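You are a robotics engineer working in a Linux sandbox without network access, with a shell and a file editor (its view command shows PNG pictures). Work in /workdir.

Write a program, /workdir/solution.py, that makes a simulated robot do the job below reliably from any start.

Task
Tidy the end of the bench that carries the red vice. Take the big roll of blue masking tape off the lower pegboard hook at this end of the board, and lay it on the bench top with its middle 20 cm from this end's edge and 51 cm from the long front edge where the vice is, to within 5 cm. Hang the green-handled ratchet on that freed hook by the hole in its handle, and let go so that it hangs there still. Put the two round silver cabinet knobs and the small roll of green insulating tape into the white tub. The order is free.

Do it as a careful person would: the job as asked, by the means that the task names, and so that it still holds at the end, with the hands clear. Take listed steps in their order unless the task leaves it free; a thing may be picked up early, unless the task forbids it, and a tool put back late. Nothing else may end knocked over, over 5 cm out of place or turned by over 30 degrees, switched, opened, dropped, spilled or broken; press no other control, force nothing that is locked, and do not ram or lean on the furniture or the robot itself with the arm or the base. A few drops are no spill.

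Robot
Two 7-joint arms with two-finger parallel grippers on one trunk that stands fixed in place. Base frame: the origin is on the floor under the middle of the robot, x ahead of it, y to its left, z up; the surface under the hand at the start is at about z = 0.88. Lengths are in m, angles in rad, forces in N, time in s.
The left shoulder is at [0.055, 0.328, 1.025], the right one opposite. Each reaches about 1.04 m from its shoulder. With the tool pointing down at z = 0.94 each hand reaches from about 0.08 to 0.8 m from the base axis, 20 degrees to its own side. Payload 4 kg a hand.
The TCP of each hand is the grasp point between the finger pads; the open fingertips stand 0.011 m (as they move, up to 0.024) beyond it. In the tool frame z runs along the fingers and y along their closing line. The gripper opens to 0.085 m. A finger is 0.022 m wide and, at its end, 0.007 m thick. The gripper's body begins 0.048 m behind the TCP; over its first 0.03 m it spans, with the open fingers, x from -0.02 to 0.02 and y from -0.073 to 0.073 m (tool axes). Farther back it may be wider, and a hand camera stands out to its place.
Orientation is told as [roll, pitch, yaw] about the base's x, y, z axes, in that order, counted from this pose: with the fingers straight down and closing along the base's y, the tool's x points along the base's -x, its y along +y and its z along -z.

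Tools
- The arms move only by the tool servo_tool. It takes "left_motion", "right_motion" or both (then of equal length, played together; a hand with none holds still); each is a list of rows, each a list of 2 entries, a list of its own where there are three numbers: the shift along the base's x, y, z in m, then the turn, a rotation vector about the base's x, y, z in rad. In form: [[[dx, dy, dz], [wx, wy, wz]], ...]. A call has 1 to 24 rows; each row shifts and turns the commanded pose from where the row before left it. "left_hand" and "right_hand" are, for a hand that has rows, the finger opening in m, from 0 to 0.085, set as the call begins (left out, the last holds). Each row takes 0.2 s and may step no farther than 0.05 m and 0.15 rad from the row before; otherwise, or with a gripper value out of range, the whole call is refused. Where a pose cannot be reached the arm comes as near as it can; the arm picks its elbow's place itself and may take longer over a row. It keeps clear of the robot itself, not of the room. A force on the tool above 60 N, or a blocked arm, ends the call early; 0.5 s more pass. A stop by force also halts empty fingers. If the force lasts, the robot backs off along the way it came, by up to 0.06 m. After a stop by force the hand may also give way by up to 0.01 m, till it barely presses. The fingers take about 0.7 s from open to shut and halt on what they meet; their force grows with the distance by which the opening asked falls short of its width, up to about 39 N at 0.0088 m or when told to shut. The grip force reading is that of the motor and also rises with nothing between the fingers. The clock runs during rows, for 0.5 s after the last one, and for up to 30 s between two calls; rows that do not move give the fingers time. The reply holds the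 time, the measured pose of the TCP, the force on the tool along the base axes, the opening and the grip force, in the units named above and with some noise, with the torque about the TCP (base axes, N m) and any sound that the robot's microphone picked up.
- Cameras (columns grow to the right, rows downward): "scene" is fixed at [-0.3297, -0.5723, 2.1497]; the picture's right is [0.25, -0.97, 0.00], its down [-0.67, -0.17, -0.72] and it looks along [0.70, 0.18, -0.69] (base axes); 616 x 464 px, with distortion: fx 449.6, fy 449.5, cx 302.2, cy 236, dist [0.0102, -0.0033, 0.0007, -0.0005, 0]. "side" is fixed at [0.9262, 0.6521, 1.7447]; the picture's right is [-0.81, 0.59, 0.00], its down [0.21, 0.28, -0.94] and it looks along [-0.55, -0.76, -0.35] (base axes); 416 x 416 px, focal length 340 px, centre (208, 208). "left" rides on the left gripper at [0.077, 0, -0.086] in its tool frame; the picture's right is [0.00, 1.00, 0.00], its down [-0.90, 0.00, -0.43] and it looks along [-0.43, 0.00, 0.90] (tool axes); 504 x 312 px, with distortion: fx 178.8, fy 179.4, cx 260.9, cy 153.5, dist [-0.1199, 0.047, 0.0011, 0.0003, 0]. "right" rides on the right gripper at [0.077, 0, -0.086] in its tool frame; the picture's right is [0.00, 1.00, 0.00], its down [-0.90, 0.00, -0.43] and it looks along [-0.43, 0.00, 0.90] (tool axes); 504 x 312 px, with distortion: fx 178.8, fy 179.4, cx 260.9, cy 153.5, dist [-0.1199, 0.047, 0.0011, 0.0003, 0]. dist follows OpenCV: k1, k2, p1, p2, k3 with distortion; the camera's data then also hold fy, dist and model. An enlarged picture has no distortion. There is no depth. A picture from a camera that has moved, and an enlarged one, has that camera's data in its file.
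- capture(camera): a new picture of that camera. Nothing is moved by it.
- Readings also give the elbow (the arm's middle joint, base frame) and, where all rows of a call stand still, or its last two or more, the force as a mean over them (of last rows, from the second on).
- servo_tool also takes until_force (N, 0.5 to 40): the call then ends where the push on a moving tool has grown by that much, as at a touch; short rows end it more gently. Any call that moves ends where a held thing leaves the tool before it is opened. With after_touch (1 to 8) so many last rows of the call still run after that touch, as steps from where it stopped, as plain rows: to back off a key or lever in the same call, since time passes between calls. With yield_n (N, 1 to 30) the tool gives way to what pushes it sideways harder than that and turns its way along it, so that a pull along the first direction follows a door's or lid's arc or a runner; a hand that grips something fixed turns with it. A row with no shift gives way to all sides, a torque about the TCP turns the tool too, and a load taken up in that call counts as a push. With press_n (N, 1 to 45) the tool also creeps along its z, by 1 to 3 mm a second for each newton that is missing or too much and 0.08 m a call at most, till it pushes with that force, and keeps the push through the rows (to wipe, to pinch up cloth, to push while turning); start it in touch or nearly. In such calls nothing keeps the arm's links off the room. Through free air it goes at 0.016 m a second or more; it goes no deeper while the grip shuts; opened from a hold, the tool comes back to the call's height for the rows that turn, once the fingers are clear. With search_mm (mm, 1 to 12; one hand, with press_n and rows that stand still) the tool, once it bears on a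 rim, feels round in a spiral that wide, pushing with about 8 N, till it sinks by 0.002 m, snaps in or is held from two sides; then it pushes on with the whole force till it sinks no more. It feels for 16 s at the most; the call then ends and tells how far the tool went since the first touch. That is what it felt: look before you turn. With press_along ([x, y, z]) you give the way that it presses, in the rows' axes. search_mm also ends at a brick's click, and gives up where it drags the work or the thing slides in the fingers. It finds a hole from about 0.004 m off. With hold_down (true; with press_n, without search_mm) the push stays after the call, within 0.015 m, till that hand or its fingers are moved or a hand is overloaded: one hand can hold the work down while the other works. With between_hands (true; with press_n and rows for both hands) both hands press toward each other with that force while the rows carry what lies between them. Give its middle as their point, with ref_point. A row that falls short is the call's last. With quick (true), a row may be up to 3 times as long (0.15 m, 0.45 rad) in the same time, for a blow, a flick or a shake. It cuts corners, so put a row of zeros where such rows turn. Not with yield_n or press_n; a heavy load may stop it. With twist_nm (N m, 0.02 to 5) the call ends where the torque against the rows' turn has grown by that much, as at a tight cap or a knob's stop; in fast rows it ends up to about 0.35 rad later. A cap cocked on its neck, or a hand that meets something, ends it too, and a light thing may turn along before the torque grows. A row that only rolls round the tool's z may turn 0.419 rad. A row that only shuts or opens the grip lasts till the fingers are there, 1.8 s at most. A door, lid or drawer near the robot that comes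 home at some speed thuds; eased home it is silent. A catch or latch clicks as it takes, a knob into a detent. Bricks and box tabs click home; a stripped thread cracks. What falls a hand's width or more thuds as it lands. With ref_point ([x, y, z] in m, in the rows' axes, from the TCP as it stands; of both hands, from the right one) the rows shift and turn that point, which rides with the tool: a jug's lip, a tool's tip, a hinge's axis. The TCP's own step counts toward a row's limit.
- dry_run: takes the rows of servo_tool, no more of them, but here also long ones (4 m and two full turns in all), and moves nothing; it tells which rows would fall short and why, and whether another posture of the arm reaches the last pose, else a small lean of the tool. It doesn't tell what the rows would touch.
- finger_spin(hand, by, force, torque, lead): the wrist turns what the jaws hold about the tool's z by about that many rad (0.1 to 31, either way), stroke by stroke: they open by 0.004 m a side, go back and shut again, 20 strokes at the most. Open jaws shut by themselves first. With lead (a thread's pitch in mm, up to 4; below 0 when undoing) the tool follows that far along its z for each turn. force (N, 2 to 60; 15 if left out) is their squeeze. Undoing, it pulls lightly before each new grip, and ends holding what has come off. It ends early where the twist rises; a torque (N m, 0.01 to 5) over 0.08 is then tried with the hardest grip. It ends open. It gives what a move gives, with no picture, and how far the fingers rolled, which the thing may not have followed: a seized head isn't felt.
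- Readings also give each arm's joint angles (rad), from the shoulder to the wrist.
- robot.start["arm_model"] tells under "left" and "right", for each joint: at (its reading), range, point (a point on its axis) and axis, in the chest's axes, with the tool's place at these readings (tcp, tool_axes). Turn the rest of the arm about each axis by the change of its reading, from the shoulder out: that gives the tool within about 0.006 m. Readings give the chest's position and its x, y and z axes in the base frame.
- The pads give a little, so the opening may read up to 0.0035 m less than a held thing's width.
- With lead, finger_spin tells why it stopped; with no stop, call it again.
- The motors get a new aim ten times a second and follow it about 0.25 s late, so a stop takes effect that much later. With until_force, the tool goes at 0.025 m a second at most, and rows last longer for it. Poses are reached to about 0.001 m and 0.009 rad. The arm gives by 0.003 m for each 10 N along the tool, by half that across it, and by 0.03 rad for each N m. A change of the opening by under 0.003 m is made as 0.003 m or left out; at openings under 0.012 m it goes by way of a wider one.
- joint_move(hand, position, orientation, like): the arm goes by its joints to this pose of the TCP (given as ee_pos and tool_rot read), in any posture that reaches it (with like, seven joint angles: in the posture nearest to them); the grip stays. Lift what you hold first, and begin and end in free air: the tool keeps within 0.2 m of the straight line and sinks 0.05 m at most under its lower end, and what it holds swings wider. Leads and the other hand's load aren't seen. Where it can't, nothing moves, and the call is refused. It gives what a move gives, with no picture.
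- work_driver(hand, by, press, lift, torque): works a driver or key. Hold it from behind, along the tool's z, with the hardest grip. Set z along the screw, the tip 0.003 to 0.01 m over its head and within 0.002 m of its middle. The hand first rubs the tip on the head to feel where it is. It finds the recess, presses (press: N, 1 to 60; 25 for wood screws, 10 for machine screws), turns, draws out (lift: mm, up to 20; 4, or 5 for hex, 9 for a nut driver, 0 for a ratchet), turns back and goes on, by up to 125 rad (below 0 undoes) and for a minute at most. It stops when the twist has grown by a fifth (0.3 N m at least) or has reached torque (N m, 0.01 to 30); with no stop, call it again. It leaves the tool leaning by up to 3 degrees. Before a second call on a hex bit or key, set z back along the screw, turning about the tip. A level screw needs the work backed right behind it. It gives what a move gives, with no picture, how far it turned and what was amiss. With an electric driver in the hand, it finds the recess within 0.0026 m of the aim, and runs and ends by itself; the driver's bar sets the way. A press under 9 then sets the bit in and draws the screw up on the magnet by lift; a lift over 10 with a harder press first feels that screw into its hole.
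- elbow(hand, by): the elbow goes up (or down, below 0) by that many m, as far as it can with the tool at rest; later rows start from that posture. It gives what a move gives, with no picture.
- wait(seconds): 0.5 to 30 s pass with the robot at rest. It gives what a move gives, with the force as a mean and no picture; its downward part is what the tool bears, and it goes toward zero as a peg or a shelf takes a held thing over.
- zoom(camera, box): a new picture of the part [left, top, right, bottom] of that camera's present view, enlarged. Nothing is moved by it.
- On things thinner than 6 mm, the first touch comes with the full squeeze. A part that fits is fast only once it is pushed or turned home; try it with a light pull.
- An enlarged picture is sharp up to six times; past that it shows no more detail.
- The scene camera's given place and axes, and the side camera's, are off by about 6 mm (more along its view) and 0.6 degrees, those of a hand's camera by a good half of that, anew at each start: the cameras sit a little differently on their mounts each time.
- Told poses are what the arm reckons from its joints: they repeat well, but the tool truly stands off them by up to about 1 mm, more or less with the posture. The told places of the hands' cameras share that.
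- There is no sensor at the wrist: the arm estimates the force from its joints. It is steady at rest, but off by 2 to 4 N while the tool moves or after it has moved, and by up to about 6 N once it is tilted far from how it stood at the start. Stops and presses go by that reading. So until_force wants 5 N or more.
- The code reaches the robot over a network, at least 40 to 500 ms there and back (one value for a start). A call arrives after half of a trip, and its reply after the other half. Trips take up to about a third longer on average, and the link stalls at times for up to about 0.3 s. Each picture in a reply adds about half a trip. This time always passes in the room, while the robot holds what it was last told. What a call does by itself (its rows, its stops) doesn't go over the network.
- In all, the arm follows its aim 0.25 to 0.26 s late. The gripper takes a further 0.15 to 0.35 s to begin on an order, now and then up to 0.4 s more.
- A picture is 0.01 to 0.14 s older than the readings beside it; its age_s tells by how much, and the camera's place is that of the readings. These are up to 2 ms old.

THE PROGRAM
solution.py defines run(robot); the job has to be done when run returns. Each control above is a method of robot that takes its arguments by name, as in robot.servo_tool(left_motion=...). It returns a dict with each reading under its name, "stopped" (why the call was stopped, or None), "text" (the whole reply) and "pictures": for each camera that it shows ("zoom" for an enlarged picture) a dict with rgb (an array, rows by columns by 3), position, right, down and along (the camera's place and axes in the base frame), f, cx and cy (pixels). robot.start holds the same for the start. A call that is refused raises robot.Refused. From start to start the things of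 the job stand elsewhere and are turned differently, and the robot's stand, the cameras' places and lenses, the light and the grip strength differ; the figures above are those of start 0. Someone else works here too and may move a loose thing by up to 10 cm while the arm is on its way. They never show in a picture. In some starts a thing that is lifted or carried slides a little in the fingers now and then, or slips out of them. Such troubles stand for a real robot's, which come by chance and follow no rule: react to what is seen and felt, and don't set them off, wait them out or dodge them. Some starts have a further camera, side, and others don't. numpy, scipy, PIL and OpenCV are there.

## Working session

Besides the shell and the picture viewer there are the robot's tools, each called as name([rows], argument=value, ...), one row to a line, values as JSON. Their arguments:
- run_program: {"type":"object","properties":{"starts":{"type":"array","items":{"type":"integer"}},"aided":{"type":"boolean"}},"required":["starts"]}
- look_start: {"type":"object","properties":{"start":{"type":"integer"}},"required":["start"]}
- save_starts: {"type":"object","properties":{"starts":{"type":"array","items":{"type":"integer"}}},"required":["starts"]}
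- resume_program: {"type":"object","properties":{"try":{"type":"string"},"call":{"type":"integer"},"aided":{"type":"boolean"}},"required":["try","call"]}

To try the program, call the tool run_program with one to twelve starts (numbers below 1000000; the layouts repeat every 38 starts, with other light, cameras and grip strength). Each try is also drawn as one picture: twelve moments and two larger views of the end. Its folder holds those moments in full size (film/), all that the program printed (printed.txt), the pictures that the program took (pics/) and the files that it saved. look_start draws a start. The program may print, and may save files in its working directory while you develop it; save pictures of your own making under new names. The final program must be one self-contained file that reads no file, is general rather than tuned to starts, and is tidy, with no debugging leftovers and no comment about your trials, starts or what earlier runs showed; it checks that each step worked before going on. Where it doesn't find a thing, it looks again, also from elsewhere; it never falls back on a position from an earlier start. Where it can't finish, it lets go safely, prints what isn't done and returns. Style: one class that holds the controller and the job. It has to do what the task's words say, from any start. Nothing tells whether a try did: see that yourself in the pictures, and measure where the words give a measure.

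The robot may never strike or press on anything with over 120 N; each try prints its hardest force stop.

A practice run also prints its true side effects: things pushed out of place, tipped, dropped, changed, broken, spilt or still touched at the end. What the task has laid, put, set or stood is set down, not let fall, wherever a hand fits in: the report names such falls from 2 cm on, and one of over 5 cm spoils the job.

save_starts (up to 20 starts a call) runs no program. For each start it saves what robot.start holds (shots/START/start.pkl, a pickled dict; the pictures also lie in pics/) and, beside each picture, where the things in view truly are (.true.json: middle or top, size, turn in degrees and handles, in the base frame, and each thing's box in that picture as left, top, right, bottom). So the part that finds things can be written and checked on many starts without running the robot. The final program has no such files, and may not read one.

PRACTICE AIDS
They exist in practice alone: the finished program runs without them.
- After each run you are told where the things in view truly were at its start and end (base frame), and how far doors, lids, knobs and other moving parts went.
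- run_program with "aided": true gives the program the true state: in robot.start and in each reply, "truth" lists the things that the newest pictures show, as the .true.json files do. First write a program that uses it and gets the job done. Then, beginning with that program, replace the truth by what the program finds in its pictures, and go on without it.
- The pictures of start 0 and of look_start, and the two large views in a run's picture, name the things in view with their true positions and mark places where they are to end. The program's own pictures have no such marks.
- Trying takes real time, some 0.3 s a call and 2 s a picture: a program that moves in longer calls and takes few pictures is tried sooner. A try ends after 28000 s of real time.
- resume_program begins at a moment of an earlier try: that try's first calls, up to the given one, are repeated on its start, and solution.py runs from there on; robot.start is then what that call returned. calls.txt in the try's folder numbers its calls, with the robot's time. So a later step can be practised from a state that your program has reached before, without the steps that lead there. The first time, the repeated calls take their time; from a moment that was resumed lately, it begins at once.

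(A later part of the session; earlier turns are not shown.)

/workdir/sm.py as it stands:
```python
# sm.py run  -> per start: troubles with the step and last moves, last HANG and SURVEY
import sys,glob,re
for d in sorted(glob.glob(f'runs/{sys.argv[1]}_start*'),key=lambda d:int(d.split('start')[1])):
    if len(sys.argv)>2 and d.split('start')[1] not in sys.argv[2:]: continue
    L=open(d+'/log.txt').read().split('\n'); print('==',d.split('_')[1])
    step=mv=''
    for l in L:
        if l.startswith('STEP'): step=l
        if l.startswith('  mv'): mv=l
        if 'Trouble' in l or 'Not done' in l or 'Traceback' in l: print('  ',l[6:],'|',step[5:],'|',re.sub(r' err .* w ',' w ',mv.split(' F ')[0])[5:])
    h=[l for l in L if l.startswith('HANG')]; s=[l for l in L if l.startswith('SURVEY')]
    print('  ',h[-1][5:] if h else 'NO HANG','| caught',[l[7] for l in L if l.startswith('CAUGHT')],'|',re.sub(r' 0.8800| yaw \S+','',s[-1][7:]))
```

run_program(starts=[200,201,202,203,204,205,206,207,208,209,210,211])

```text
start 200: the program ran to its end; ended at 458 s after 167 calls; force stops 0; side effects: none; picture: runs/057_start200/film.png
truly, at the start (base frame, m): masking tape middle [0.352, -0.844, 1.591], turned -11.0 degrees; ratchet middle [0.279, -0.569, 0.896], turned -12.0 degrees; bottom right pegboard hook top [0.352, -0.811, 1.629], turned 180.0 degrees; insulating tape middle [0.497, -0.278, 0.889], turned -83.0 degrees; weighing tub inside top [0.41, -0.437, 0.883], turned 94.0 degrees; cabinet knob middle [0.533, -0.54, 0.892], turned -73.0 degrees; cabinet knob middle [0.309, -0.374, 0.892], turned -41.0 degrees; weighing tub middle [0.41, -0.437, 0.905], turned 94.0 degrees; vice jaw middle [0.29, -0.147, 0.958], slid to 0.0 (shut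 0.0, open 0.064); vice screw handle middle [0.266, -0.057, 0.93], turned to 0.0 degrees (shut 0.0, open 3840.0); bench grinder wheels middle [0.72, -0.48, 1.005], turned to 0.0 degrees (shut 0.0, open 180.0); bench grinder switch middle [0.72, -0.405, 0.908], turned to -7.0 degrees (shut -7.0, open 7.0)
truly, at the end (base frame, m): 
truly, parts that move: vice jaw slides from 0 (shut) to 64 (open) mm: 0 at the start, 0 to 0 on the way, 0 at the end; vice screw handle turns from 0 (shut) to 3840 (open) degrees: 0 at the start, 0 to 0 on the way, 0 at the end; bench grinder wheels turns from 0 (shut) to 180 (open) degrees: 0 at the start, 0 to 0 on the way, 0 at the end; bench grinder switch turns from -7 (shut) to 7 (open) degrees: -7 at the start, -7 to -7 on the way, -7 at the end
Trouble: the tape slipped from the fingers.
The job is done.

start 201: the program ran to its end; ended at 366 s after 146 calls; force stops 0; side effects: none; picture: runs/057_start201/film.png
truly, at the start (base frame, m): masking tape middle [0.402, -0.794, 1.591], turned -11.0 degrees; ratchet middle [0.517, -0.468, 0.896], turned 0.0 degrees; bottom right pegboard hook top [0.402, -0.761, 1.629], turned 180.0 degrees; insulating tape middle [0.433, -0.383, 0.889], turned -94.0 degrees; weighing tub inside top [0.632, -0.284, 0.883], turned -125.0 degrees; cabinet knob middle [0.234, -0.591, 0.892], turned -148.0 degrees; cabinet knob middle [0.272, -0.312, 0.892], turned 105.0 degrees; vice jaw middle [0.34, -0.097, 0.958], slid to 0.0 (shut 0.0, open 0.064); weighing tub middle [0.632, -0.284, 0.905], turned -125.0 degrees; vice screw handle middle [0.316, -0.007, 0.93], turned to 0.0 degrees (shut 0.0, open 3840.0); bench grinder wheels middle [0.77, -0.43, 1.005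], turned to 0.0 degrees (shut 0.0, open 180.0)
truly, at the end (base frame, m): masking tape middle [0.399, -0.619, 0.892], turned -74.0 degrees; ratchet middle [0.384, -0.668, 1.573], turned 98.0 degrees; bottom right pegboard hook top [0.402, -0.761, 1.629], turned 180.0 degrees; insulating tape middle [0.616, -0.28, 0.893], turned -84.0 degrees; weighing tub inside top [0.636, -0.276, 0.883], turned -129.0 degrees; cabinet knob middle [0.675, -0.278, 0.896], turned -101.0 degrees; cabinet knob middle [0.656, -0.242, 0.896], turned -99.0 degrees; weighing tub middle [0.636, -0.276, 0.905], turned -129.0 degrees; vice jaw middle [0.34, -0.097, 0.958], slid to 0.0 (shut 0.0, open 0.064); bench grinder wheels middle [0.77, -0.43, 1.005], turned to 0.0 degrees (shut 0.0, open 180.0); vice screw handle middle [0.316, -0.007, 0.93], turned to 0.0 degrees (shut 0.0, open 3840.0); bench grinder switch middle [0.77, -0.355, 0.908], turned to -7.0 degrees (shut -7.0, open 7.0)
truly, parts that move: vice jaw slides from 0 (shut) to 64 (open) mm: 0 at the start, 0 to 0 on the way, 0 at the end; vice screw handle turns from 0 (shut) to 3840 (open) degrees: 0 at the start, 0 to 0 on the way, 0 at the end; bench grinder wheels turns from 0 (shut) to 180 (open) degrees: 0 at the start, 0 to 0 on the way, 0 at the end; bench grinder switch turns from -7 (shut) to 7 (open) degrees: -7 at the start, -7 to -7 on the way, -7 at the end
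The job is done.

start 202: the program ran to its end; ended at 348 s after 139 calls; force stops 0; side effects: none; picture: runs/057_start202/film.png
truly, at the start (base frame, m): masking tape middle [0.352, -0.844, 1.591], turned -11.0 degrees; ratchet middle [0.406, -0.553, 0.896], turned 149.0 degrees; bottom right pegboard hook top [0.352, -0.811, 1.629], turned 180.0 degrees; insulating tape middle [0.538, -0.254, 0.889], turned 2.0 degrees; weighing tub inside top [0.416, -0.38, 0.883], turned 0.0 degrees; cabinet knob middle [0.421, -0.249, 0.892], turned 57.0 degrees; cabinet knob middle [0.204, -0.578, 0.892], turned -128.0 degrees; weighing tub middle [0.416, -0.38, 0.905], turned 0.0 degrees; vice jaw middle [0.29, -0.147, 0.958], slid to 0.0 (shut 0.0, open 0.064); vice screw handle middle [0.266, -0.057, 0.93], turned to 0.0 degrees (shut 0.0, open 3840.0); bench grinder wheels middle [0.72, -0.48, 1.005], turned to 0.0 degrees (shut 0.0, open 180.0); bench grinder switch middle [0.72, -0.405, 0.908], turned to -7.0 degrees (shut -7.0, open 7.0)
truly, at the end (base frame, m): masking tape middle [0.35, -0.666, 0.892], turned -87.0 degrees; ratchet middle [0.342, -0.717, 1.573], turned 90.0 degrees; bottom right pegboard hook top [0.352, -0.811, 1.629], turned 180.0 degrees; insulating tape middle [0.392, -0.395, 0.893], turned -55.0 degrees; weighing tub inside top [0.416, -0.38, 0.883], turned 0.0 degrees; cabinet knob middle [0.418, -0.35, 0.896], turned 27.0 degrees; cabinet knob middle [0.451, -0.39, 0.896], turned -24.0 degrees; weighing tub middle [0.416, -0.38, 0.905], turned 0.0 degrees; vice jaw middle [0.29, -0.147, 0.958], slid to 0.0 (shut 0.0, open 0.064); bench grinder wheels middle [0.72, -0.48, 1.005], turned to 0.0 degrees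 (shut 0.0, open 180.0); bench grinder switch middle [0.72, -0.405, 0.908], turned to -7.0 degrees (shut -7.0, open 7.0); vice screw handle middle [0.266, -0.057, 0.93], turned to 0.0 degrees (shut 0.0, open 3840.0)
truly, parts that move: vice jaw slides from 0 (shut) to 64 (open) mm: 0 at the start, 0 to 0 on the way, 0 at the end; vice screw handle turns from 0 (shut) to 3840 (open) degrees: 0 at the start, 0 to 0 on the way, 0 at the end; bench grinder wheels turns from 0 (shut) to 180 (open) degrees: 0 at the start, 0 to 0 on the way, 0 at the end; bench grinder switch turns from -7 (shut) to 7 (open) degrees: -7 at the start, -7 to -7 on the way, -7 at the end
The job is done.

start 203: the program ran to its end; ended at 400 s after 169 calls; force stops 0; side effects: none; picture: runs/057_start203/film.png
truly, at the start (base frame, m): masking tape middle [0.402, -0.794, 1.591], turned -11.0 degrees; ratchet middle [0.528, -0.601, 0.896], turned 107.0 degrees; bottom right pegboard hook top [0.402, -0.761, 1.629], turned 180.0 degrees; insulating tape middle [0.296, -0.399, 0.889], turned -68.0 degrees; weighing tub inside top [0.51, -0.427, 0.883], turned 0.0 degrees; cabinet knob middle [0.571, -0.319, 0.892], turned 4.0 degrees; cabinet knob middle [0.335, -0.57, 0.892], turned -85.0 degrees; weighing tub middle [0.51, -0.427, 0.905], turned 0.0 degrees; vice jaw middle [0.34, -0.097, 0.958], slid to 0.0 (shut 0.0, open 0.064); vice screw handle middle [0.316, -0.007, 0.93], turned to 0.0 degrees (shut 0.0, open 3840.0); bench grinder wheels middle [0.77, -0.43, 1.005], turned to 0.0 degrees (shut 0.0, open 180.0)
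truly, at the end (base frame, m): masking tape middle [0.399, -0.618, 0.892], turned -73.0 degrees; ratchet middle [0.383, -0.668, 1.573], turned 97.0 degrees; bottom right pegboard hook top [0.402, -0.761, 1.629], turned 180.0 degrees; insulating tape middle [0.536, -0.443, 0.893], turned -100.0 degrees; weighing tub inside top [0.51, -0.427, 0.883], turned 0.0 degrees; cabinet knob middle [0.512, -0.394, 0.896], turned 154.0 degrees; cabinet knob middle [0.477, -0.439, 0.896], turned 3.0 degrees; weighing tub middle [0.51, -0.427, 0.905], turned 0.0 degrees; vice jaw middle [0.34, -0.097, 0.958], slid to 0.0 (shut 0.0, open 0.064); bench grinder wheels middle [0.77, -0.43, 1.005], turned to 0.0 degrees (shut 0.0, open 180.0); vice screw handle middle [0.316, -0.007, 0.93], turned to 0.0 degrees (shut 0.0, open 3840.0); bench grinder switch middle [0.77, -0.355, 0.908], turned to -7.0 degrees (shut -7.0, open 7.0)
truly, parts that move: vice jaw slides from 0 (shut) to 64 (open) mm: 0 at the start, 0 to 0 on the way, 0 at the end; vice screw handle turns from 0 (shut) to 3840 (open) degrees: 0 at the start, 0 to 0 on the way, 0 at the end; bench grinder wheels turns from 0 (shut) to 180 (open) degrees: 0 at the start, 0 to 0 on the way, 0 at the end; bench grinder switch turns from -7 (shut) to 7 (open) degrees: -7 at the start, -7 to -7 on the way, -7 at the end
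Trouble: the fingers did not shut on the ratchet.
The job is done.

start 204: the program ran to its end; ended at 394 s after 167 calls; force stops 0; side effects: none; picture: runs/057_start204/film.png
truly, at the start (base frame, m): masking tape middle [0.402, -0.794, 1.591], turned -11.0 degrees; ratchet middle [0.385, -0.551, 0.896], turned 172.0 degrees; bottom right pegboard hook top [0.402, -0.761, 1.629], turned 180.0 degrees; insulating tape middle [0.438, -0.23, 0.889], turned 70.0 degrees; weighing tub inside top [0.483, -0.384, 0.883], turned -105.0 degrees; cabinet knob middle [0.555, -0.537, 0.892], turned -141.0 degrees; cabinet knob middle [0.308, -0.408, 0.892], turned 123.0 degrees; weighing tub middle [0.483, -0.384, 0.905], turned -105.0 degrees; vice jaw middle [0.34, -0.097, 0.958], slid to 0.0 (shut 0.0, open 0.064); vice screw handle middle [0.316, -0.007, 0.93], turned to 0.0 degrees (shut 0.0, open 3840.0); bench grinder wheels middle [0.77, -0.43, 1.005], turned to 0.0 degrees (shut 0.0, open 180.0)
truly, at the end (base frame, m): masking tape middle [0.398, -0.619, 0.892], turned -75.0 degrees; ratchet middle [0.384, -0.668, 1.573], turned 97.0 degrees; bottom right pegboard hook top [0.402, -0.761, 1.629], turned 180.0 degrees; insulating tape middle [0.463, -0.406, 0.893], turned 149.0 degrees; weighing tub inside top [0.483, -0.384, 0.883], turned -105.0 degrees; cabinet knob middle [0.511, -0.379, 0.896], turned -108.0 degrees; cabinet knob middle [0.477, -0.346, 0.896], turned 107.0 degrees; weighing tub middle [0.483, -0.384, 0.905], turned -105.0 degrees; vice jaw middle [0.34, -0.097, 0.958], slid to 0.0 (shut 0.0, open 0.064); bench grinder wheels middle [0.77, -0.43, 1.005], turned to 0.0 degrees (shut 0.0, open 180.0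); vice screw handle middle [0.316, -0.007, 0.93], turned to 0.0 degrees (shut 0.0, open 3840.0); bench grinder switch middle [0.77, -0.355, 0.908], turned to -7.0 degrees (shut -7.0, open 7.0)
truly, parts that move: vice jaw slides from 0 (shut) to 64 (open) mm: 0 at the start, 0 to 0 on the way, 0 at the end; vice screw handle turns from 0 (shut) to 3840 (open) degrees: 0 at the start, 0 to 0 on the way, 0 at the end; bench grinder wheels turns from 0 (shut) to 180 (open) degrees: 0 at the start, 0 to 0 on the way, 0 at the end; bench grinder switch turns from -7 (shut) to 7 (open) degrees: -7 at the start, -7 to -7 on the way, -7 at the end
Trouble: the fingers did not shut on the knob.
The job is done.

start 205: the program ran to its end; ended at 367 s after 140 calls; force stops 0; side effects: none; picture: runs/057_start205/film.png
truly, at the start (base frame, m): masking tape middle [0.552, -0.844, 1.591], turned -11.0 degrees; ratchet middle [0.457, -0.502, 0.896], turned -26.0 degrees; bottom right pegboard hook top [0.552, -0.811, 1.629], turned 180.0 degrees; insulating tape middle [0.793, -0.218, 0.889], turned -128.0 degrees; weighing tub inside top [0.651, -0.223, 0.883], turned -17.0 degrees; cabinet knob middle [0.366, -0.213, 0.892], turned -176.0 degrees; cabinet knob middle [0.665, -0.463, 0.892], turned 106.0 degrees; vice jaw middle [0.49, -0.147, 0.958], slid to 0.0 (shut 0.0, open 0.064); vice screw handle middle [0.466, -0.057, 0.93], turned to 0.0 degrees (shut 0.0, open 3840.0); weighing tub middle [0.651, -0.223, 0.905], turned -17.0 degrees
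truly, at the end (base frame, m): 
truly, parts that move: vice jaw slides from 0 (shut) to 64 (open) mm: 0 at the start, 0 to 0 on the way, 0 at the end; vice screw handle turns from 0 (shut) to 3840 (open) degrees: 0 at the start, 0 to 0 on the way, 0 at the end; bench grinder wheels turns from 0 (shut) to 180 (open) degrees: 0 at the start, 0 to 0 on the way, 0 at the end; bench grinder switch turns from -7 (shut) to 7 (open) degrees: -7 at the start, -7 to -7 on the way, -7 at the end
The job is done.

start 206: the program ran to its end; ended at 402 s after 169 calls; force stops 0; side effects: none; picture: runs/057_start206/film.png
truly, at the start (base frame, m): masking tape middle [0.402, -0.844, 1.591], turned -11.0 degrees; ratchet middle [0.481, -0.571, 0.896], turned -1.0 degrees; bottom right pegboard hook top [0.402, -0.811, 1.629], turned 180.0 degrees; insulating tape middle [0.453, -0.414, 0.889], turned 44.0 degrees; weighing tub inside top [0.634, -0.311, 0.883], turned 26.0 degrees; cabinet knob middle [0.35, -0.407, 0.892], turned 153.0 degrees; cabinet knob middle [0.22, -0.347, 0.892], turned 21.0 degrees; vice jaw middle [0.34, -0.147, 0.958], slid to 0.0 (shut 0.0, open 0.064); vice screw handle middle [0.316, -0.057, 0.93], turned to 0.0 degrees (shut 0.0, open 3840.0); weighing tub middle [0.634, -0.311, 0.905], turned 26.0 degrees; bench grinder wheels middle [0.77, -0.48, 1.005], turned to 0.0 degrees (shut 0.0, open 180.0)
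truly, at the end (base frame, m): masking tape middle [0.398, -0.669, 0.892], turned -74.0 degrees; ratchet middle [0.384, -0.718, 1.573], turned 97.0 degrees; bottom right pegboard hook top [0.402, -0.811, 1.629], turned 180.0 degrees; insulating tape middle [0.621, -0.337, 0.893], turned -153.0 degrees; weighing tub inside top [0.634, -0.311, 0.883], turned 26.0 degrees; cabinet knob middle [0.669, -0.301, 0.896], turned -122.0 degrees; cabinet knob middle [0.636, -0.275, 0.896], turned -16.0 degrees; vice jaw middle [0.34, -0.147, 0.958], slid to 0.0 (shut 0.0, open 0.064); weighing tub middle [0.634, -0.311, 0.905], turned 26.0 degrees; bench grinder wheels middle [0.77, -0.48, 1.005], turned to 0.0 degrees (shut 0.0, open 180.0); vice screw handle middle [0.316, -0.057, 0.93], turned to 0.0 degrees (shut 0.0, open 3840.0); bench grinder switch middle [0.77, -0.405, 0.908], turned to -7.0 degrees (shut -7.0, open 7.0)
truly, parts that move: vice jaw slides from 0 (shut) to 64 (open) mm: 0 at the start, 0 to 0 on the way, 0 at the end; vice screw handle turns from 0 (shut) to 3840 (open) degrees: 0 at the start, 0 to 0 on the way, 0 at the end; bench grinder wheels turns from 0 (shut) to 180 (open) degrees: 0 at the start, 0 to 0 on the way, 0 at the end; bench grinder switch turns from -7 (shut) to 7 (open) degrees: -7 at the start, -7 to -7 on the way, -7 at the end
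Trouble: the fingers did not shut on the ratchet.
The job is done.

start 207: the program ran to its end; ended at 475 s after 198 calls; force stops 0; side effects: none; picture: runs/057_start207/film.png
truly, at the start (base frame, m): masking tape middle [0.352, -0.844, 1.591], turned -11.0 degrees; ratchet middle [0.472, -0.416, 0.896], turned 13.0 degrees; bottom right pegboard hook top [0.352, -0.811, 1.629], turned 180.0 degrees; insulating tape middle [0.601, -0.215, 0.889], turned 126.0 degrees; weighing tub inside top [0.501, -0.614, 0.883], turned 82.0 degrees; cabinet knob middle [0.209, -0.506, 0.892], turned -134.0 degrees; cabinet knob middle [0.213, -0.42, 0.892], turned 126.0 degrees; vice jaw middle [0.29, -0.147, 0.958], slid to 0.0 (shut 0.0, open 0.064); vice screw handle middle [0.266, -0.057, 0.93], turned to 0.0 degrees (shut 0.0, open 3840.0); weighing tub middle [0.501, -0.614, 0.905], turned 82.0 degrees; bench grinder wheels middle [0.72, -0.48, 1.005], turned to 0.0 degrees (shut 0.0, open 180.0); bench grinder switch middle [0.72, -0.405, 0.908], turned to -7.0 degrees (shut -7.0, open 7.0)
truly, at the end (base frame, m): masking tape middle [0.348, -0.669, 0.892], turned -75.0 degrees; ratchet middle [0.341, -0.718, 1.573], turned 91.0 degrees; bottom right pegboard hook top [0.352, -0.811, 1.629], turned 180.0 degrees; insulating tape middle [0.489, -0.588, 0.893], turned -12.0 degrees; weighing tub inside top [0.501, -0.614, 0.883], turned 82.0 degrees; cabinet knob middle [0.531, -0.638, 0.896], turned -35.0 degrees; cabinet knob middle [0.48, -0.644, 0.896], turned 74.0 degrees; vice jaw middle [0.29, -0.147, 0.958], slid to 0.0 (shut 0.0, open 0.064); bench grinder wheels middle [0.72, -0.48, 1.005], turned to 0.0 degrees (shut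 0.0, open 180.0); weighing tub middle [0.501, -0.614, 0.905], turned 82.0 degrees; bench grinder switch middle [0.72, -0.405, 0.908], turned to -7.0 degrees (shut -7.0, open 7.0); vice screw handle middle [0.266, -0.057, 0.93], turned to 0.0 degrees (shut 0.0, open 3840.0)
truly, parts that move: vice jaw slides from 0 (shut) to 64 (open) mm: 0 at the start, 0 to 0 on the way, 0 at the end; vice screw handle turns from 0 (shut) to 3840 (open) degrees: 0 at the start, 0 to 0 on the way, 0 at the end; bench grinder wheels turns from 0 (shut) to 180 (open) degrees: 0 at the start, 0 to 0 on the way, 0 at the end; bench grinder switch turns from -7 (shut) to 7 (open) degrees: -7 at the start, -7 to -7 on the way, -7 at the end
Trouble: the fingers did not shut on the knob.
Trouble: the ratchet slipped from the fingers.
The job is done.

start 208: the program ran to its end; ended at 421 s after 173 calls; force stops 0; side effects: none; picture: runs/057_start208/film.png
truly, at the start (base frame, m): masking tape middle [0.402, -0.794, 1.591], turned -11.0 degrees; ratchet middle [0.46, -0.499, 0.896], turned 20.0 degrees; bottom right pegboard hook top [0.402, -0.761, 1.629], turned 180.0 degrees; insulating tape middle [0.594, -0.147, 0.889], turned -67.0 degrees; weighing tub inside top [0.645, -0.297, 0.883], turned -97.0 degrees; cabinet knob middle [0.232, -0.349, 0.892], turned -127.0 degrees; cabinet knob middle [0.259, -0.414, 0.892], turned -148.0 degrees; vice jaw middle [0.34, -0.097, 0.958], slid to 0.0 (shut 0.0, open 0.064); weighing tub middle [0.645, -0.297, 0.905], turned -97.0 degrees; vice screw handle middle [0.316, -0.007, 0.93], turned to 0.0 degrees (shut 0.0, open 3840.0); bench grinder wheels middle [0.77, -0.43, 1.005], turned to 0.0 degrees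 (shut 0.0, open 180.0)
truly, at the end (base frame, m): masking tape middle [0.398, -0.618, 0.892], turned -73.0 degrees; ratchet middle [0.385, -0.668, 1.573], turned 96.0 degrees; bottom right pegboard hook top [0.402, -0.761, 1.629], turned 180.0 degrees; insulating tape middle [0.659, -0.299, 0.893], turned -111.0 degrees; weighing tub inside top [0.646, -0.286, 0.883], turned -97.0 degrees; cabinet knob middle [0.626, -0.262, 0.896], turned -26.0 degrees; cabinet knob middle [0.66, -0.253, 0.896], turned 8.0 degrees; vice jaw middle [0.34, -0.097, 0.958], slid to 0.0 (shut 0.0, open 0.064); weighing tub middle [0.646, -0.286, 0.905], turned -97.0 degrees; bench grinder wheels middle [0.77, -0.43, 1.005], turned to 0.0 degrees (shut 0.0, open 180.0); vice screw handle middle [0.316, -0.007, 0.93], turned to 0.0 degrees (shut 0.0, open 3840.0); bench grinder switch middle [0.77, -0.355, 0.908], turned to -7.0 degrees (shut -7.0, open 7.0)
truly, parts that move: vice jaw slides from 0 (shut) to 64 (open) mm: 0 at the start, 0 to 0 on the way, 0 at the end; vice screw handle turns from 0 (shut) to 3840 (open) degrees: 0 at the start, 0 to 0 on the way, 0 at the end; bench grinder wheels turns from 0 (shut) to 180 (open) degrees: 0 at the start, 0 to 0 on the way, 0 at the end; bench grinder switch turns from -7 (shut) to 7 (open) degrees: -7 at the start, -7 to -7 on the way, -7 at the end
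Trouble: the knob slipped from the fingers.
The job is done.

start 209: the program ran to its end; ended at 335 s after 141 calls; force stops 0; side effects: none; picture: runs/057_start209/film.png
truly, at the start (base frame, m): masking tape middle [0.402, -0.794, 1.591], turned -11.0 degrees; ratchet middle [0.378, -0.502, 0.896], turned -171.0 degrees; bottom right pegboard hook top [0.402, -0.761, 1.629], turned 180.0 degrees; insulating tape middle [0.487, -0.197, 0.889], turned -54.0 degrees; weighing tub inside top [0.534, -0.345, 0.883], turned -81.0 degrees; cabinet knob middle [0.376, -0.297, 0.892], turned -33.0 degrees; cabinet knob middle [0.292, -0.616, 0.892], turned 44.0 degrees; weighing tub middle [0.534, -0.345, 0.905], turned -81.0 degrees; vice jaw middle [0.34, -0.097, 0.958], slid to 0.0 (shut 0.0, open 0.064); vice screw handle middle [0.316, -0.007, 0.93], turned to 0.0 degrees (shut 0.0, open 3840.0); bench grinder wheels middle [0.77, -0.43, 1.005], turned to 0.0 degrees (shut 0.0, open 180.0)
truly, at the end (base frame, m): masking tape middle [0.398, -0.618, 0.892], turned -72.0 degrees; ratchet middle [0.384, -0.668, 1.573], turned 97.0 degrees; bottom right pegboard hook top [0.402, -0.761, 1.629], turned 180.0 degrees; insulating tape middle [0.556, -0.362, 0.893], turned -158.0 degrees; weighing tub inside top [0.534, -0.345, 0.883], turned -81.0 degrees; cabinet knob middle [0.543, -0.299, 0.896], turned 151.0 degrees; cabinet knob middle [0.5, -0.329, 0.896], turned 139.0 degrees; weighing tub middle [0.534, -0.345, 0.905], turned -81.0 degrees; vice jaw middle [0.34, -0.097, 0.958], slid to 0.0 (shut 0.0, open 0.064); bench grinder wheels middle [0.77, -0.43, 1.005], turned to 0.0 degrees (shut 0.0, open 180.0); vice screw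 handle middle [0.316, -0.007, 0.93], turned to 0.0 degrees (shut 0.0, open 3840.0); bench grinder switch middle [0.77, -0.355, 0.908], turned to -7.0 degrees (shut -7.0, open 7.0)
truly, parts that move: vice jaw slides from 0 (shut) to 64 (open) mm: 0 at the start, 0 to 0 on the way, 0 at the end; vice screw handle turns from 0 (shut) to 3840 (open) degrees: 0 at the start, 0 to 0 on the way, 0 at the end; bench grinder wheels turns from 0 (shut) to 180 (open) degrees: 0 at the start, 0 to 0 on the way, 0 at the end; bench grinder switch turns from -7 (shut) to 7 (open) degrees: -7 at the start, -7 to -7 on the way, -7 at the end
The job is done.

start 210: the program ran to its end; ended at 412 s after 173 calls; force stops 0; side effects: none; picture: runs/057_start210/film.png
truly, at the start (base frame, m): masking tape middle [0.402, -0.844, 1.591], turned -11.0 degrees; ratchet middle [0.306, -0.481, 0.896], turned 28.0 degrees; bottom right pegboard hook top [0.402, -0.811, 1.629], turned 180.0 degrees; insulating tape middle [0.436, -0.295, 0.889], turned 60.0 degrees; weighing tub inside top [0.584, -0.373, 0.883], turned 12.0 degrees; cabinet knob middle [0.559, -0.569, 0.892], turned -47.0 degrees; cabinet knob middle [0.222, -0.601, 0.892], turned -45.0 degrees; vice jaw middle [0.34, -0.147, 0.958], slid to 0.0 (shut 0.0, open 0.064); weighing tub middle [0.584, -0.373, 0.905], turned 12.0 degrees; vice screw handle middle [0.316, -0.057, 0.93], turned to 0.0 degrees (shut 0.0, open 3840.0); bench grinder wheels middle [0.77, -0.48, 1.005], turned to 0.0 degrees (shut 0.0, open 180.0)
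truly, at the end (base frame, m): masking tape middle [0.4, -0.671, 0.892], turned -74.0 degrees; ratchet middle [0.383, -0.718, 1.573], turned 97.0 degrees; bottom right pegboard hook top [0.402, -0.811, 1.629], turned 180.0 degrees; insulating tape middle [0.597, -0.327, 0.893], turned 158.0 degrees; weighing tub inside top [0.577, -0.341, 0.883], turned -3.0 degrees; cabinet knob middle [0.555, -0.371, 0.896], turned -84.0 degrees; cabinet knob middle [0.539, -0.329, 0.896], turned 49.0 degrees; weighing tub middle [0.577, -0.341, 0.905], turned -3.0 degrees; vice jaw middle [0.34, -0.147, 0.958], slid to 0.0 (shut 0.0, open 0.064); bench grinder wheels middle [0.77, -0.48, 1.005], turned to 0.0 degrees (shut 0.0, open 180.0); vice screw handle middle [0.316, -0.057, 0.93], turned to 0.0 degrees (shut 0.0, open 3840.0); bench grinder switch middle [0.77, -0.405, 0.908], turned to -7.0 degrees (shut -7.0, open 7.0)
truly, parts that move: vice jaw slides from 0 (shut) to 64 (open) mm: 0 at the start, 0 to 0 on the way, 0 at the end; vice screw handle turns from 0 (shut) to 3840 (open) degrees: 0 at the start, 0 to 0 on the way, 0 at the end; bench grinder wheels turns from 0 (shut) to 180 (open) degrees: 0 at the start, 0 to 0 on the way, 0 at the end; bench grinder switch turns from -7 (shut) to 7 (open) degrees: -7 at the start, -7 to -7 on the way, -7 at the end
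Trouble: the tub is not where it was seen before.
The job is done.

start 211: the program ran to its end; ended at 325 s after 139 calls; force stops 0; side effects: none; picture: runs/057_start211/film.png
truly, at the start (base frame, m): masking tape middle [0.402, -0.794, 1.591], turned -11.0 degrees; ratchet middle [0.462, -0.505, 0.896], turned 22.0 degrees; bottom right pegboard hook top [0.402, -0.761, 1.629], turned 180.0 degrees; insulating tape middle [0.494, -0.165, 0.889], turned -46.0 degrees; weighing tub inside top [0.48, -0.358, 0.883], turned -27.0 degrees; cabinet knob middle [0.25, -0.402, 0.892], turned -26.0 degrees; cabinet knob middle [0.234, -0.581, 0.892], turned -162.0 degrees; weighing tub middle [0.48, -0.358, 0.905], turned -27.0 degrees; vice jaw middle [0.34, -0.097, 0.958], slid to 0.0 (shut 0.0, open 0.064); vice screw handle middle [0.316, -0.007, 0.93], turned to 0.0 degrees (shut 0.0, open 3840.0); bench grinder wheels middle [0.77, -0.43, 1.005], turned to 0.0 degrees (shut 0.0, open 180.0)
truly, at the end (base frame, m): masking tape middle [0.398, -0.62, 0.892], turned -76.0 degrees; ratchet middle [0.383, -0.668, 1.573], turned 97.0 degrees; bottom right pegboard hook top [0.402, -0.761, 1.629], turned 180.0 degrees; insulating tape middle [0.453, -0.36, 0.893], turned -117.0 degrees; weighing tub inside top [0.48, -0.358, 0.883], turned -27.0 degrees; cabinet knob middle [0.503, -0.342, 0.896], turned -97.0 degrees; cabinet knob middle [0.495, -0.383, 0.896], turned -80.0 degrees; weighing tub middle [0.48, -0.358, 0.905], turned -27.0 degrees; vice jaw middle [0.34, -0.097, 0.958], slid to 0.0 (shut 0.0, open 0.064); bench grinder wheels middle [0.77, -0.43, 1.005], turned to 0.0 degrees (shut 0.0, open 180.0); vice screw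 handle middle [0.316, -0.007, 0.93], turned to 0.0 degrees (shut 0.0, open 3840.0); bench grinder switch middle [0.77, -0.355, 0.908], turned to -7.0 degrees (shut -7.0, open 7.0)
truly, parts that move: vice jaw slides from 0 (shut) to 64 (open) mm: 0 at the start, 0 to 0 on the way, 0 at the end; vice screw handle turns from 0 (shut) to 3840 (open) degrees: 0 at the start, 0 to 0 on the way, 0 at the end; bench grinder wheels turns from 0 (shut) to 180 (open) degrees: 0 at the start, 0 to 0 on the way, 0 at the end; bench grinder switch turns from -7 (shut) to 7 (open) degrees: -7 at the start, -7 to -7 on the way, -7 at the end
The job is done.
```

```bash
cd /workdir && python3 sm.py 057 | cut -c1-260; grep -n -E "STEP|TUB|SPOT tub|PRINT|SURVEY" runs/057_start210/log.txt | cut -c1-200 | head -30
```

```text
== start200
   Trouble: the tape slipped from the fingers. | put  t 80.7 | t=85.2 (0.4019 -0.2790 0.9846) hlb [-19.0, 0.0, 0.0] w 0.0
   view 44 score 1.07 hole [ -2.3  -4.9 -15.6] swing 1 | caught ['T'] | corner (0.1490 -0.1610) tub(0.4098 -0.4371) roll(0.3469 -0.6690) tub: ['tape', 'knob', 'knob']
== start201
   view 35 score 1.07 hole [  0.7  -6.  -14.4] swing 6 | caught ['T'] | corner (0.2010 -0.1110) tub(0.6366 -0.2762) roll(0.3989 -0.6196) tub: ['tape', 'knob', 'knob']
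== start202
   view 33 score 1.05 hole [  1.7  -4.9 -15.6] swing 1 | caught ['T'] | corner (0.1510 -0.1590) tub(0.4169 -0.3790) roll(0.3500 -0.6660) tub: ['tape', 'knob', 'knob']
== start203
   Trouble: the fingers did not shut on the ratchet. | pick ratchet t 167.8 | t=187.8 (0.5206 -0.5755 1.0095) hlb [-74.0, -0.0, 0.0] w 0.0399
   view 44 score 1.08 hole [ -1.3  -4.6 -15.9] swing 6 | caught ['T'] | corner (0.2010 -0.1110) tub(0.5101 -0.4280) roll(0.3980 -0.6190) tub: ['tape', 'knob', 'knob']
== start204
   Trouble: the fingers did not shut on the knob. | pick knob t 89.6 | t=110.1 (0.3080 -0.4086 1.0051) hlb [-60.0, -0.0, 0.0] w 0.0415
   view 44 score 1.04 hole [ -2.8  -6.2 -14.2] swing 3 | caught ['T'] | corner (0.2010 -0.1110) tub(0.4832 -0.3840) roll(0.3983 -0.6198) tub: ['tape', 'knob', 'knob']
== start205
   view 33 score 0.98 hole [ -0.3  -5.2 -15.3] swing 24 | caught ['T'] | corner (0.3510 -0.1610) tub(0.6519 -0.2238) roll(0.5487 -0.6720) tub: ['tape', 'knob', 'knob']
== start206
   Trouble: the fingers did not shut on the ratchet. | pick ratchet t 168.6 | t=189.5 (0.4762 -0.5719 1.0062) hlb [-2.0, 17.0, 0.0] w 0.0399
   view 44 score 1.09 hole [ -2.8  -6.2 -14.2] swing 3 | caught ['T'] | corner (0.2010 -0.1610) tub(0.6346 -0.3124) roll(0.3972 -0.6696) tub: ['tape', 'knob', 'knob']
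== start207
   Trouble: the fingers did not shut on the knob. | pick knob t 125.9 | t=145.1 (0.2096 -0.4838 1.0050) hlb [-90.0, 11.0, 0.0] w 0.0409
   Trouble: the ratchet slipped from the fingers. | pick ratchet t 220.9 | t=247.1 (0.4492 -0.4229 0.9513) hlb [12.0, 45.0, -0.0] w 0.0
   view 55 score 1.08 hole [ -0.3  -4.9 -15.6] swing 1 | caught ['T'] | corner (0.1510 -0.1610) tub(0.5016 -0.6141) roll(0.3483 -0.6689) tub: ['tape', 'knob', 'knob']
== start208
   Trouble: the knob slipped from the fingers. | pick knob t 155.9 | t=175.7 (0.2397 -0.3199 0.9703) hlb [-104.0, 23.0, 0.0] w 0.0
   view 46 score 1.06 hole [ -2.8  -4.8 -15.7] swing 3 | caught ['T'] | corner (0.2010 -0.1110) tub(0.6470 -0.2850) roll(0.3988 -0.6190) tub: ['tape', 'knob', 'knob']
== start209
   view 33 score 1.06 hole [ -2.8  -6.2 -14.2] swing 3 | caught ['T'] | corner (0.1990 -0.1110) tub(0.5331 -0.3460) roll(0.3973 -0.6190) tub: ['tape', 'knob', 'knob']
== start210
   Trouble: the tub is not where it was seen before. | put  t 101.6 | t=108.1 (0.5704 -0.3277 1.0118) hlb [94.0, -0.0, 0.0] w 0.0163
   view 46 score 1.04 hole [  0.7  -6.  -14.4] swing 6 | caught ['T'] | corner (0.2010 -0.1610) tub(0.5770 -0.3420) roll(0.3990 -0.6710) tub: ['tape', 'knob', 'knob']
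== start211
   view 33 score 1.06 hole [ -1.3  -6.  -14.4] swing 6 | caught ['T'] | corner (0.2010 -0.1110) tub(0.4808 -0.3579) roll(0.3990 -0.6210) tub: ['tape', 'knob', 'knob']
12:SURVEY corner (0.2010 -0.1610 0.8800) tub(0.5835 -0.3729 0.8800) yaw 11.5 ratchet(0.3060 -0.4813 0.8800) yaw 28.0 tape(0.4360 -0.2960 0.8800) yaw -90.0 knob(0.2220 -0.6020 0.8800) yaw -90.0 knob(0.
13:STEP draw_tub  t 29.1
15:SPOT tub view 10 score 0.97 (0.5835 -0.3729 0.8800) yaw 11.5 shift [0. 0.]
19:TUB view 11 (0.5769 -0.3414 0.8800) yaw 3.3 tape[0.0, 0.0, 0.0, 0.0] knob[0.34, 0.34, 0.27, 0.26] fallen knob[0.36, 0.36, 0.36, 0.35] []
20:STEP deliver tape t 66.2
21:STEP pick tape t 66.2
27:STEP put  t 101.6
30:SPOT tub view 13 score 1.00 (0.5766 -0.3334 0.8800) yaw -2.7 shift [-0.3  8. ]
31:PRINT Trouble: the tub is not where it was seen before.
44:SURVEY corner (0.2010 -0.1610 0.8800) tub(0.5769 -0.3420 0.8800) yaw -3.1 ratchet(0.3057 -0.4808 0.8800) yaw 27.9 knob(0.2221 -0.6019 0.8800) yaw -86.7 knob(0.5591 -0.5700 0.8800) yaw -86.7 tub: []
45:STEP deliver tape t 143.5
46:STEP put  t 143.5
49:SPOT tub view 24 score 1.00 (0.5773 -0.3340 0.8800) yaw -2.4 shift [0.4 8. ]
54:TUB view 25 (0.5769 -0.3420 0.8800) yaw -3.1 tape[0.86, 0.13, 0.13, -0.01] knob[0.73, 0.43, 0.33, 0.32] fallen knob[0.57, 0.37, 0.36, 0.36] [('tape', [18.0, 15.0])]
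55:STEP deliver knob t 176.8
56:STEP pick knob t 176.8
62:STEP put  t 195.7
65:SPOT tub view 27 score 1.16 (0.5780 -0.3411 0.8800) yaw -3.1 shift [1.1 0.9]
70:TUB view 28 (0.5769 -0.3420 0.8800) yaw -3.1 tape[0.84, 0.13, 0.13, -0.03] knob[0.83, 0.74, 0.43, 0.34] fallen knob[0.67, 0.57, 0.37, 0.35] [('tape', [19.0, 15.0]), ('knob', [-39.0, 10.0])]
71:STEP deliver knob t 211.9
72:STEP pick knob t 211.9
78:STEP put  t 231.4
81:SPOT tub view 30 score 1.10 (0.5769 -0.3420 0.8800) yaw -3.1 shift [0. 0.]
86:TUB view 31 (0.5769 -0.3420 0.8800) yaw -3.1 tape[0.85, 0.13, 0.13, -0.03] knob[0.83, 0.81, 0.73, 0.43] fallen knob[0.69, 0.68, 0.57, 0.36] [('tape', [19.0, 15.0]), ('knob', [-39.0, 10.0]), ('knob'
87:STEP deliver ratchet t 246.2
88:STEP pick ratchet t 246.2
94:STEP put  t 265.8
101:STEP unhook_roll  t 284.3
110:STEP deliver roll t 304.9
111:STEP put  t 304.9
```

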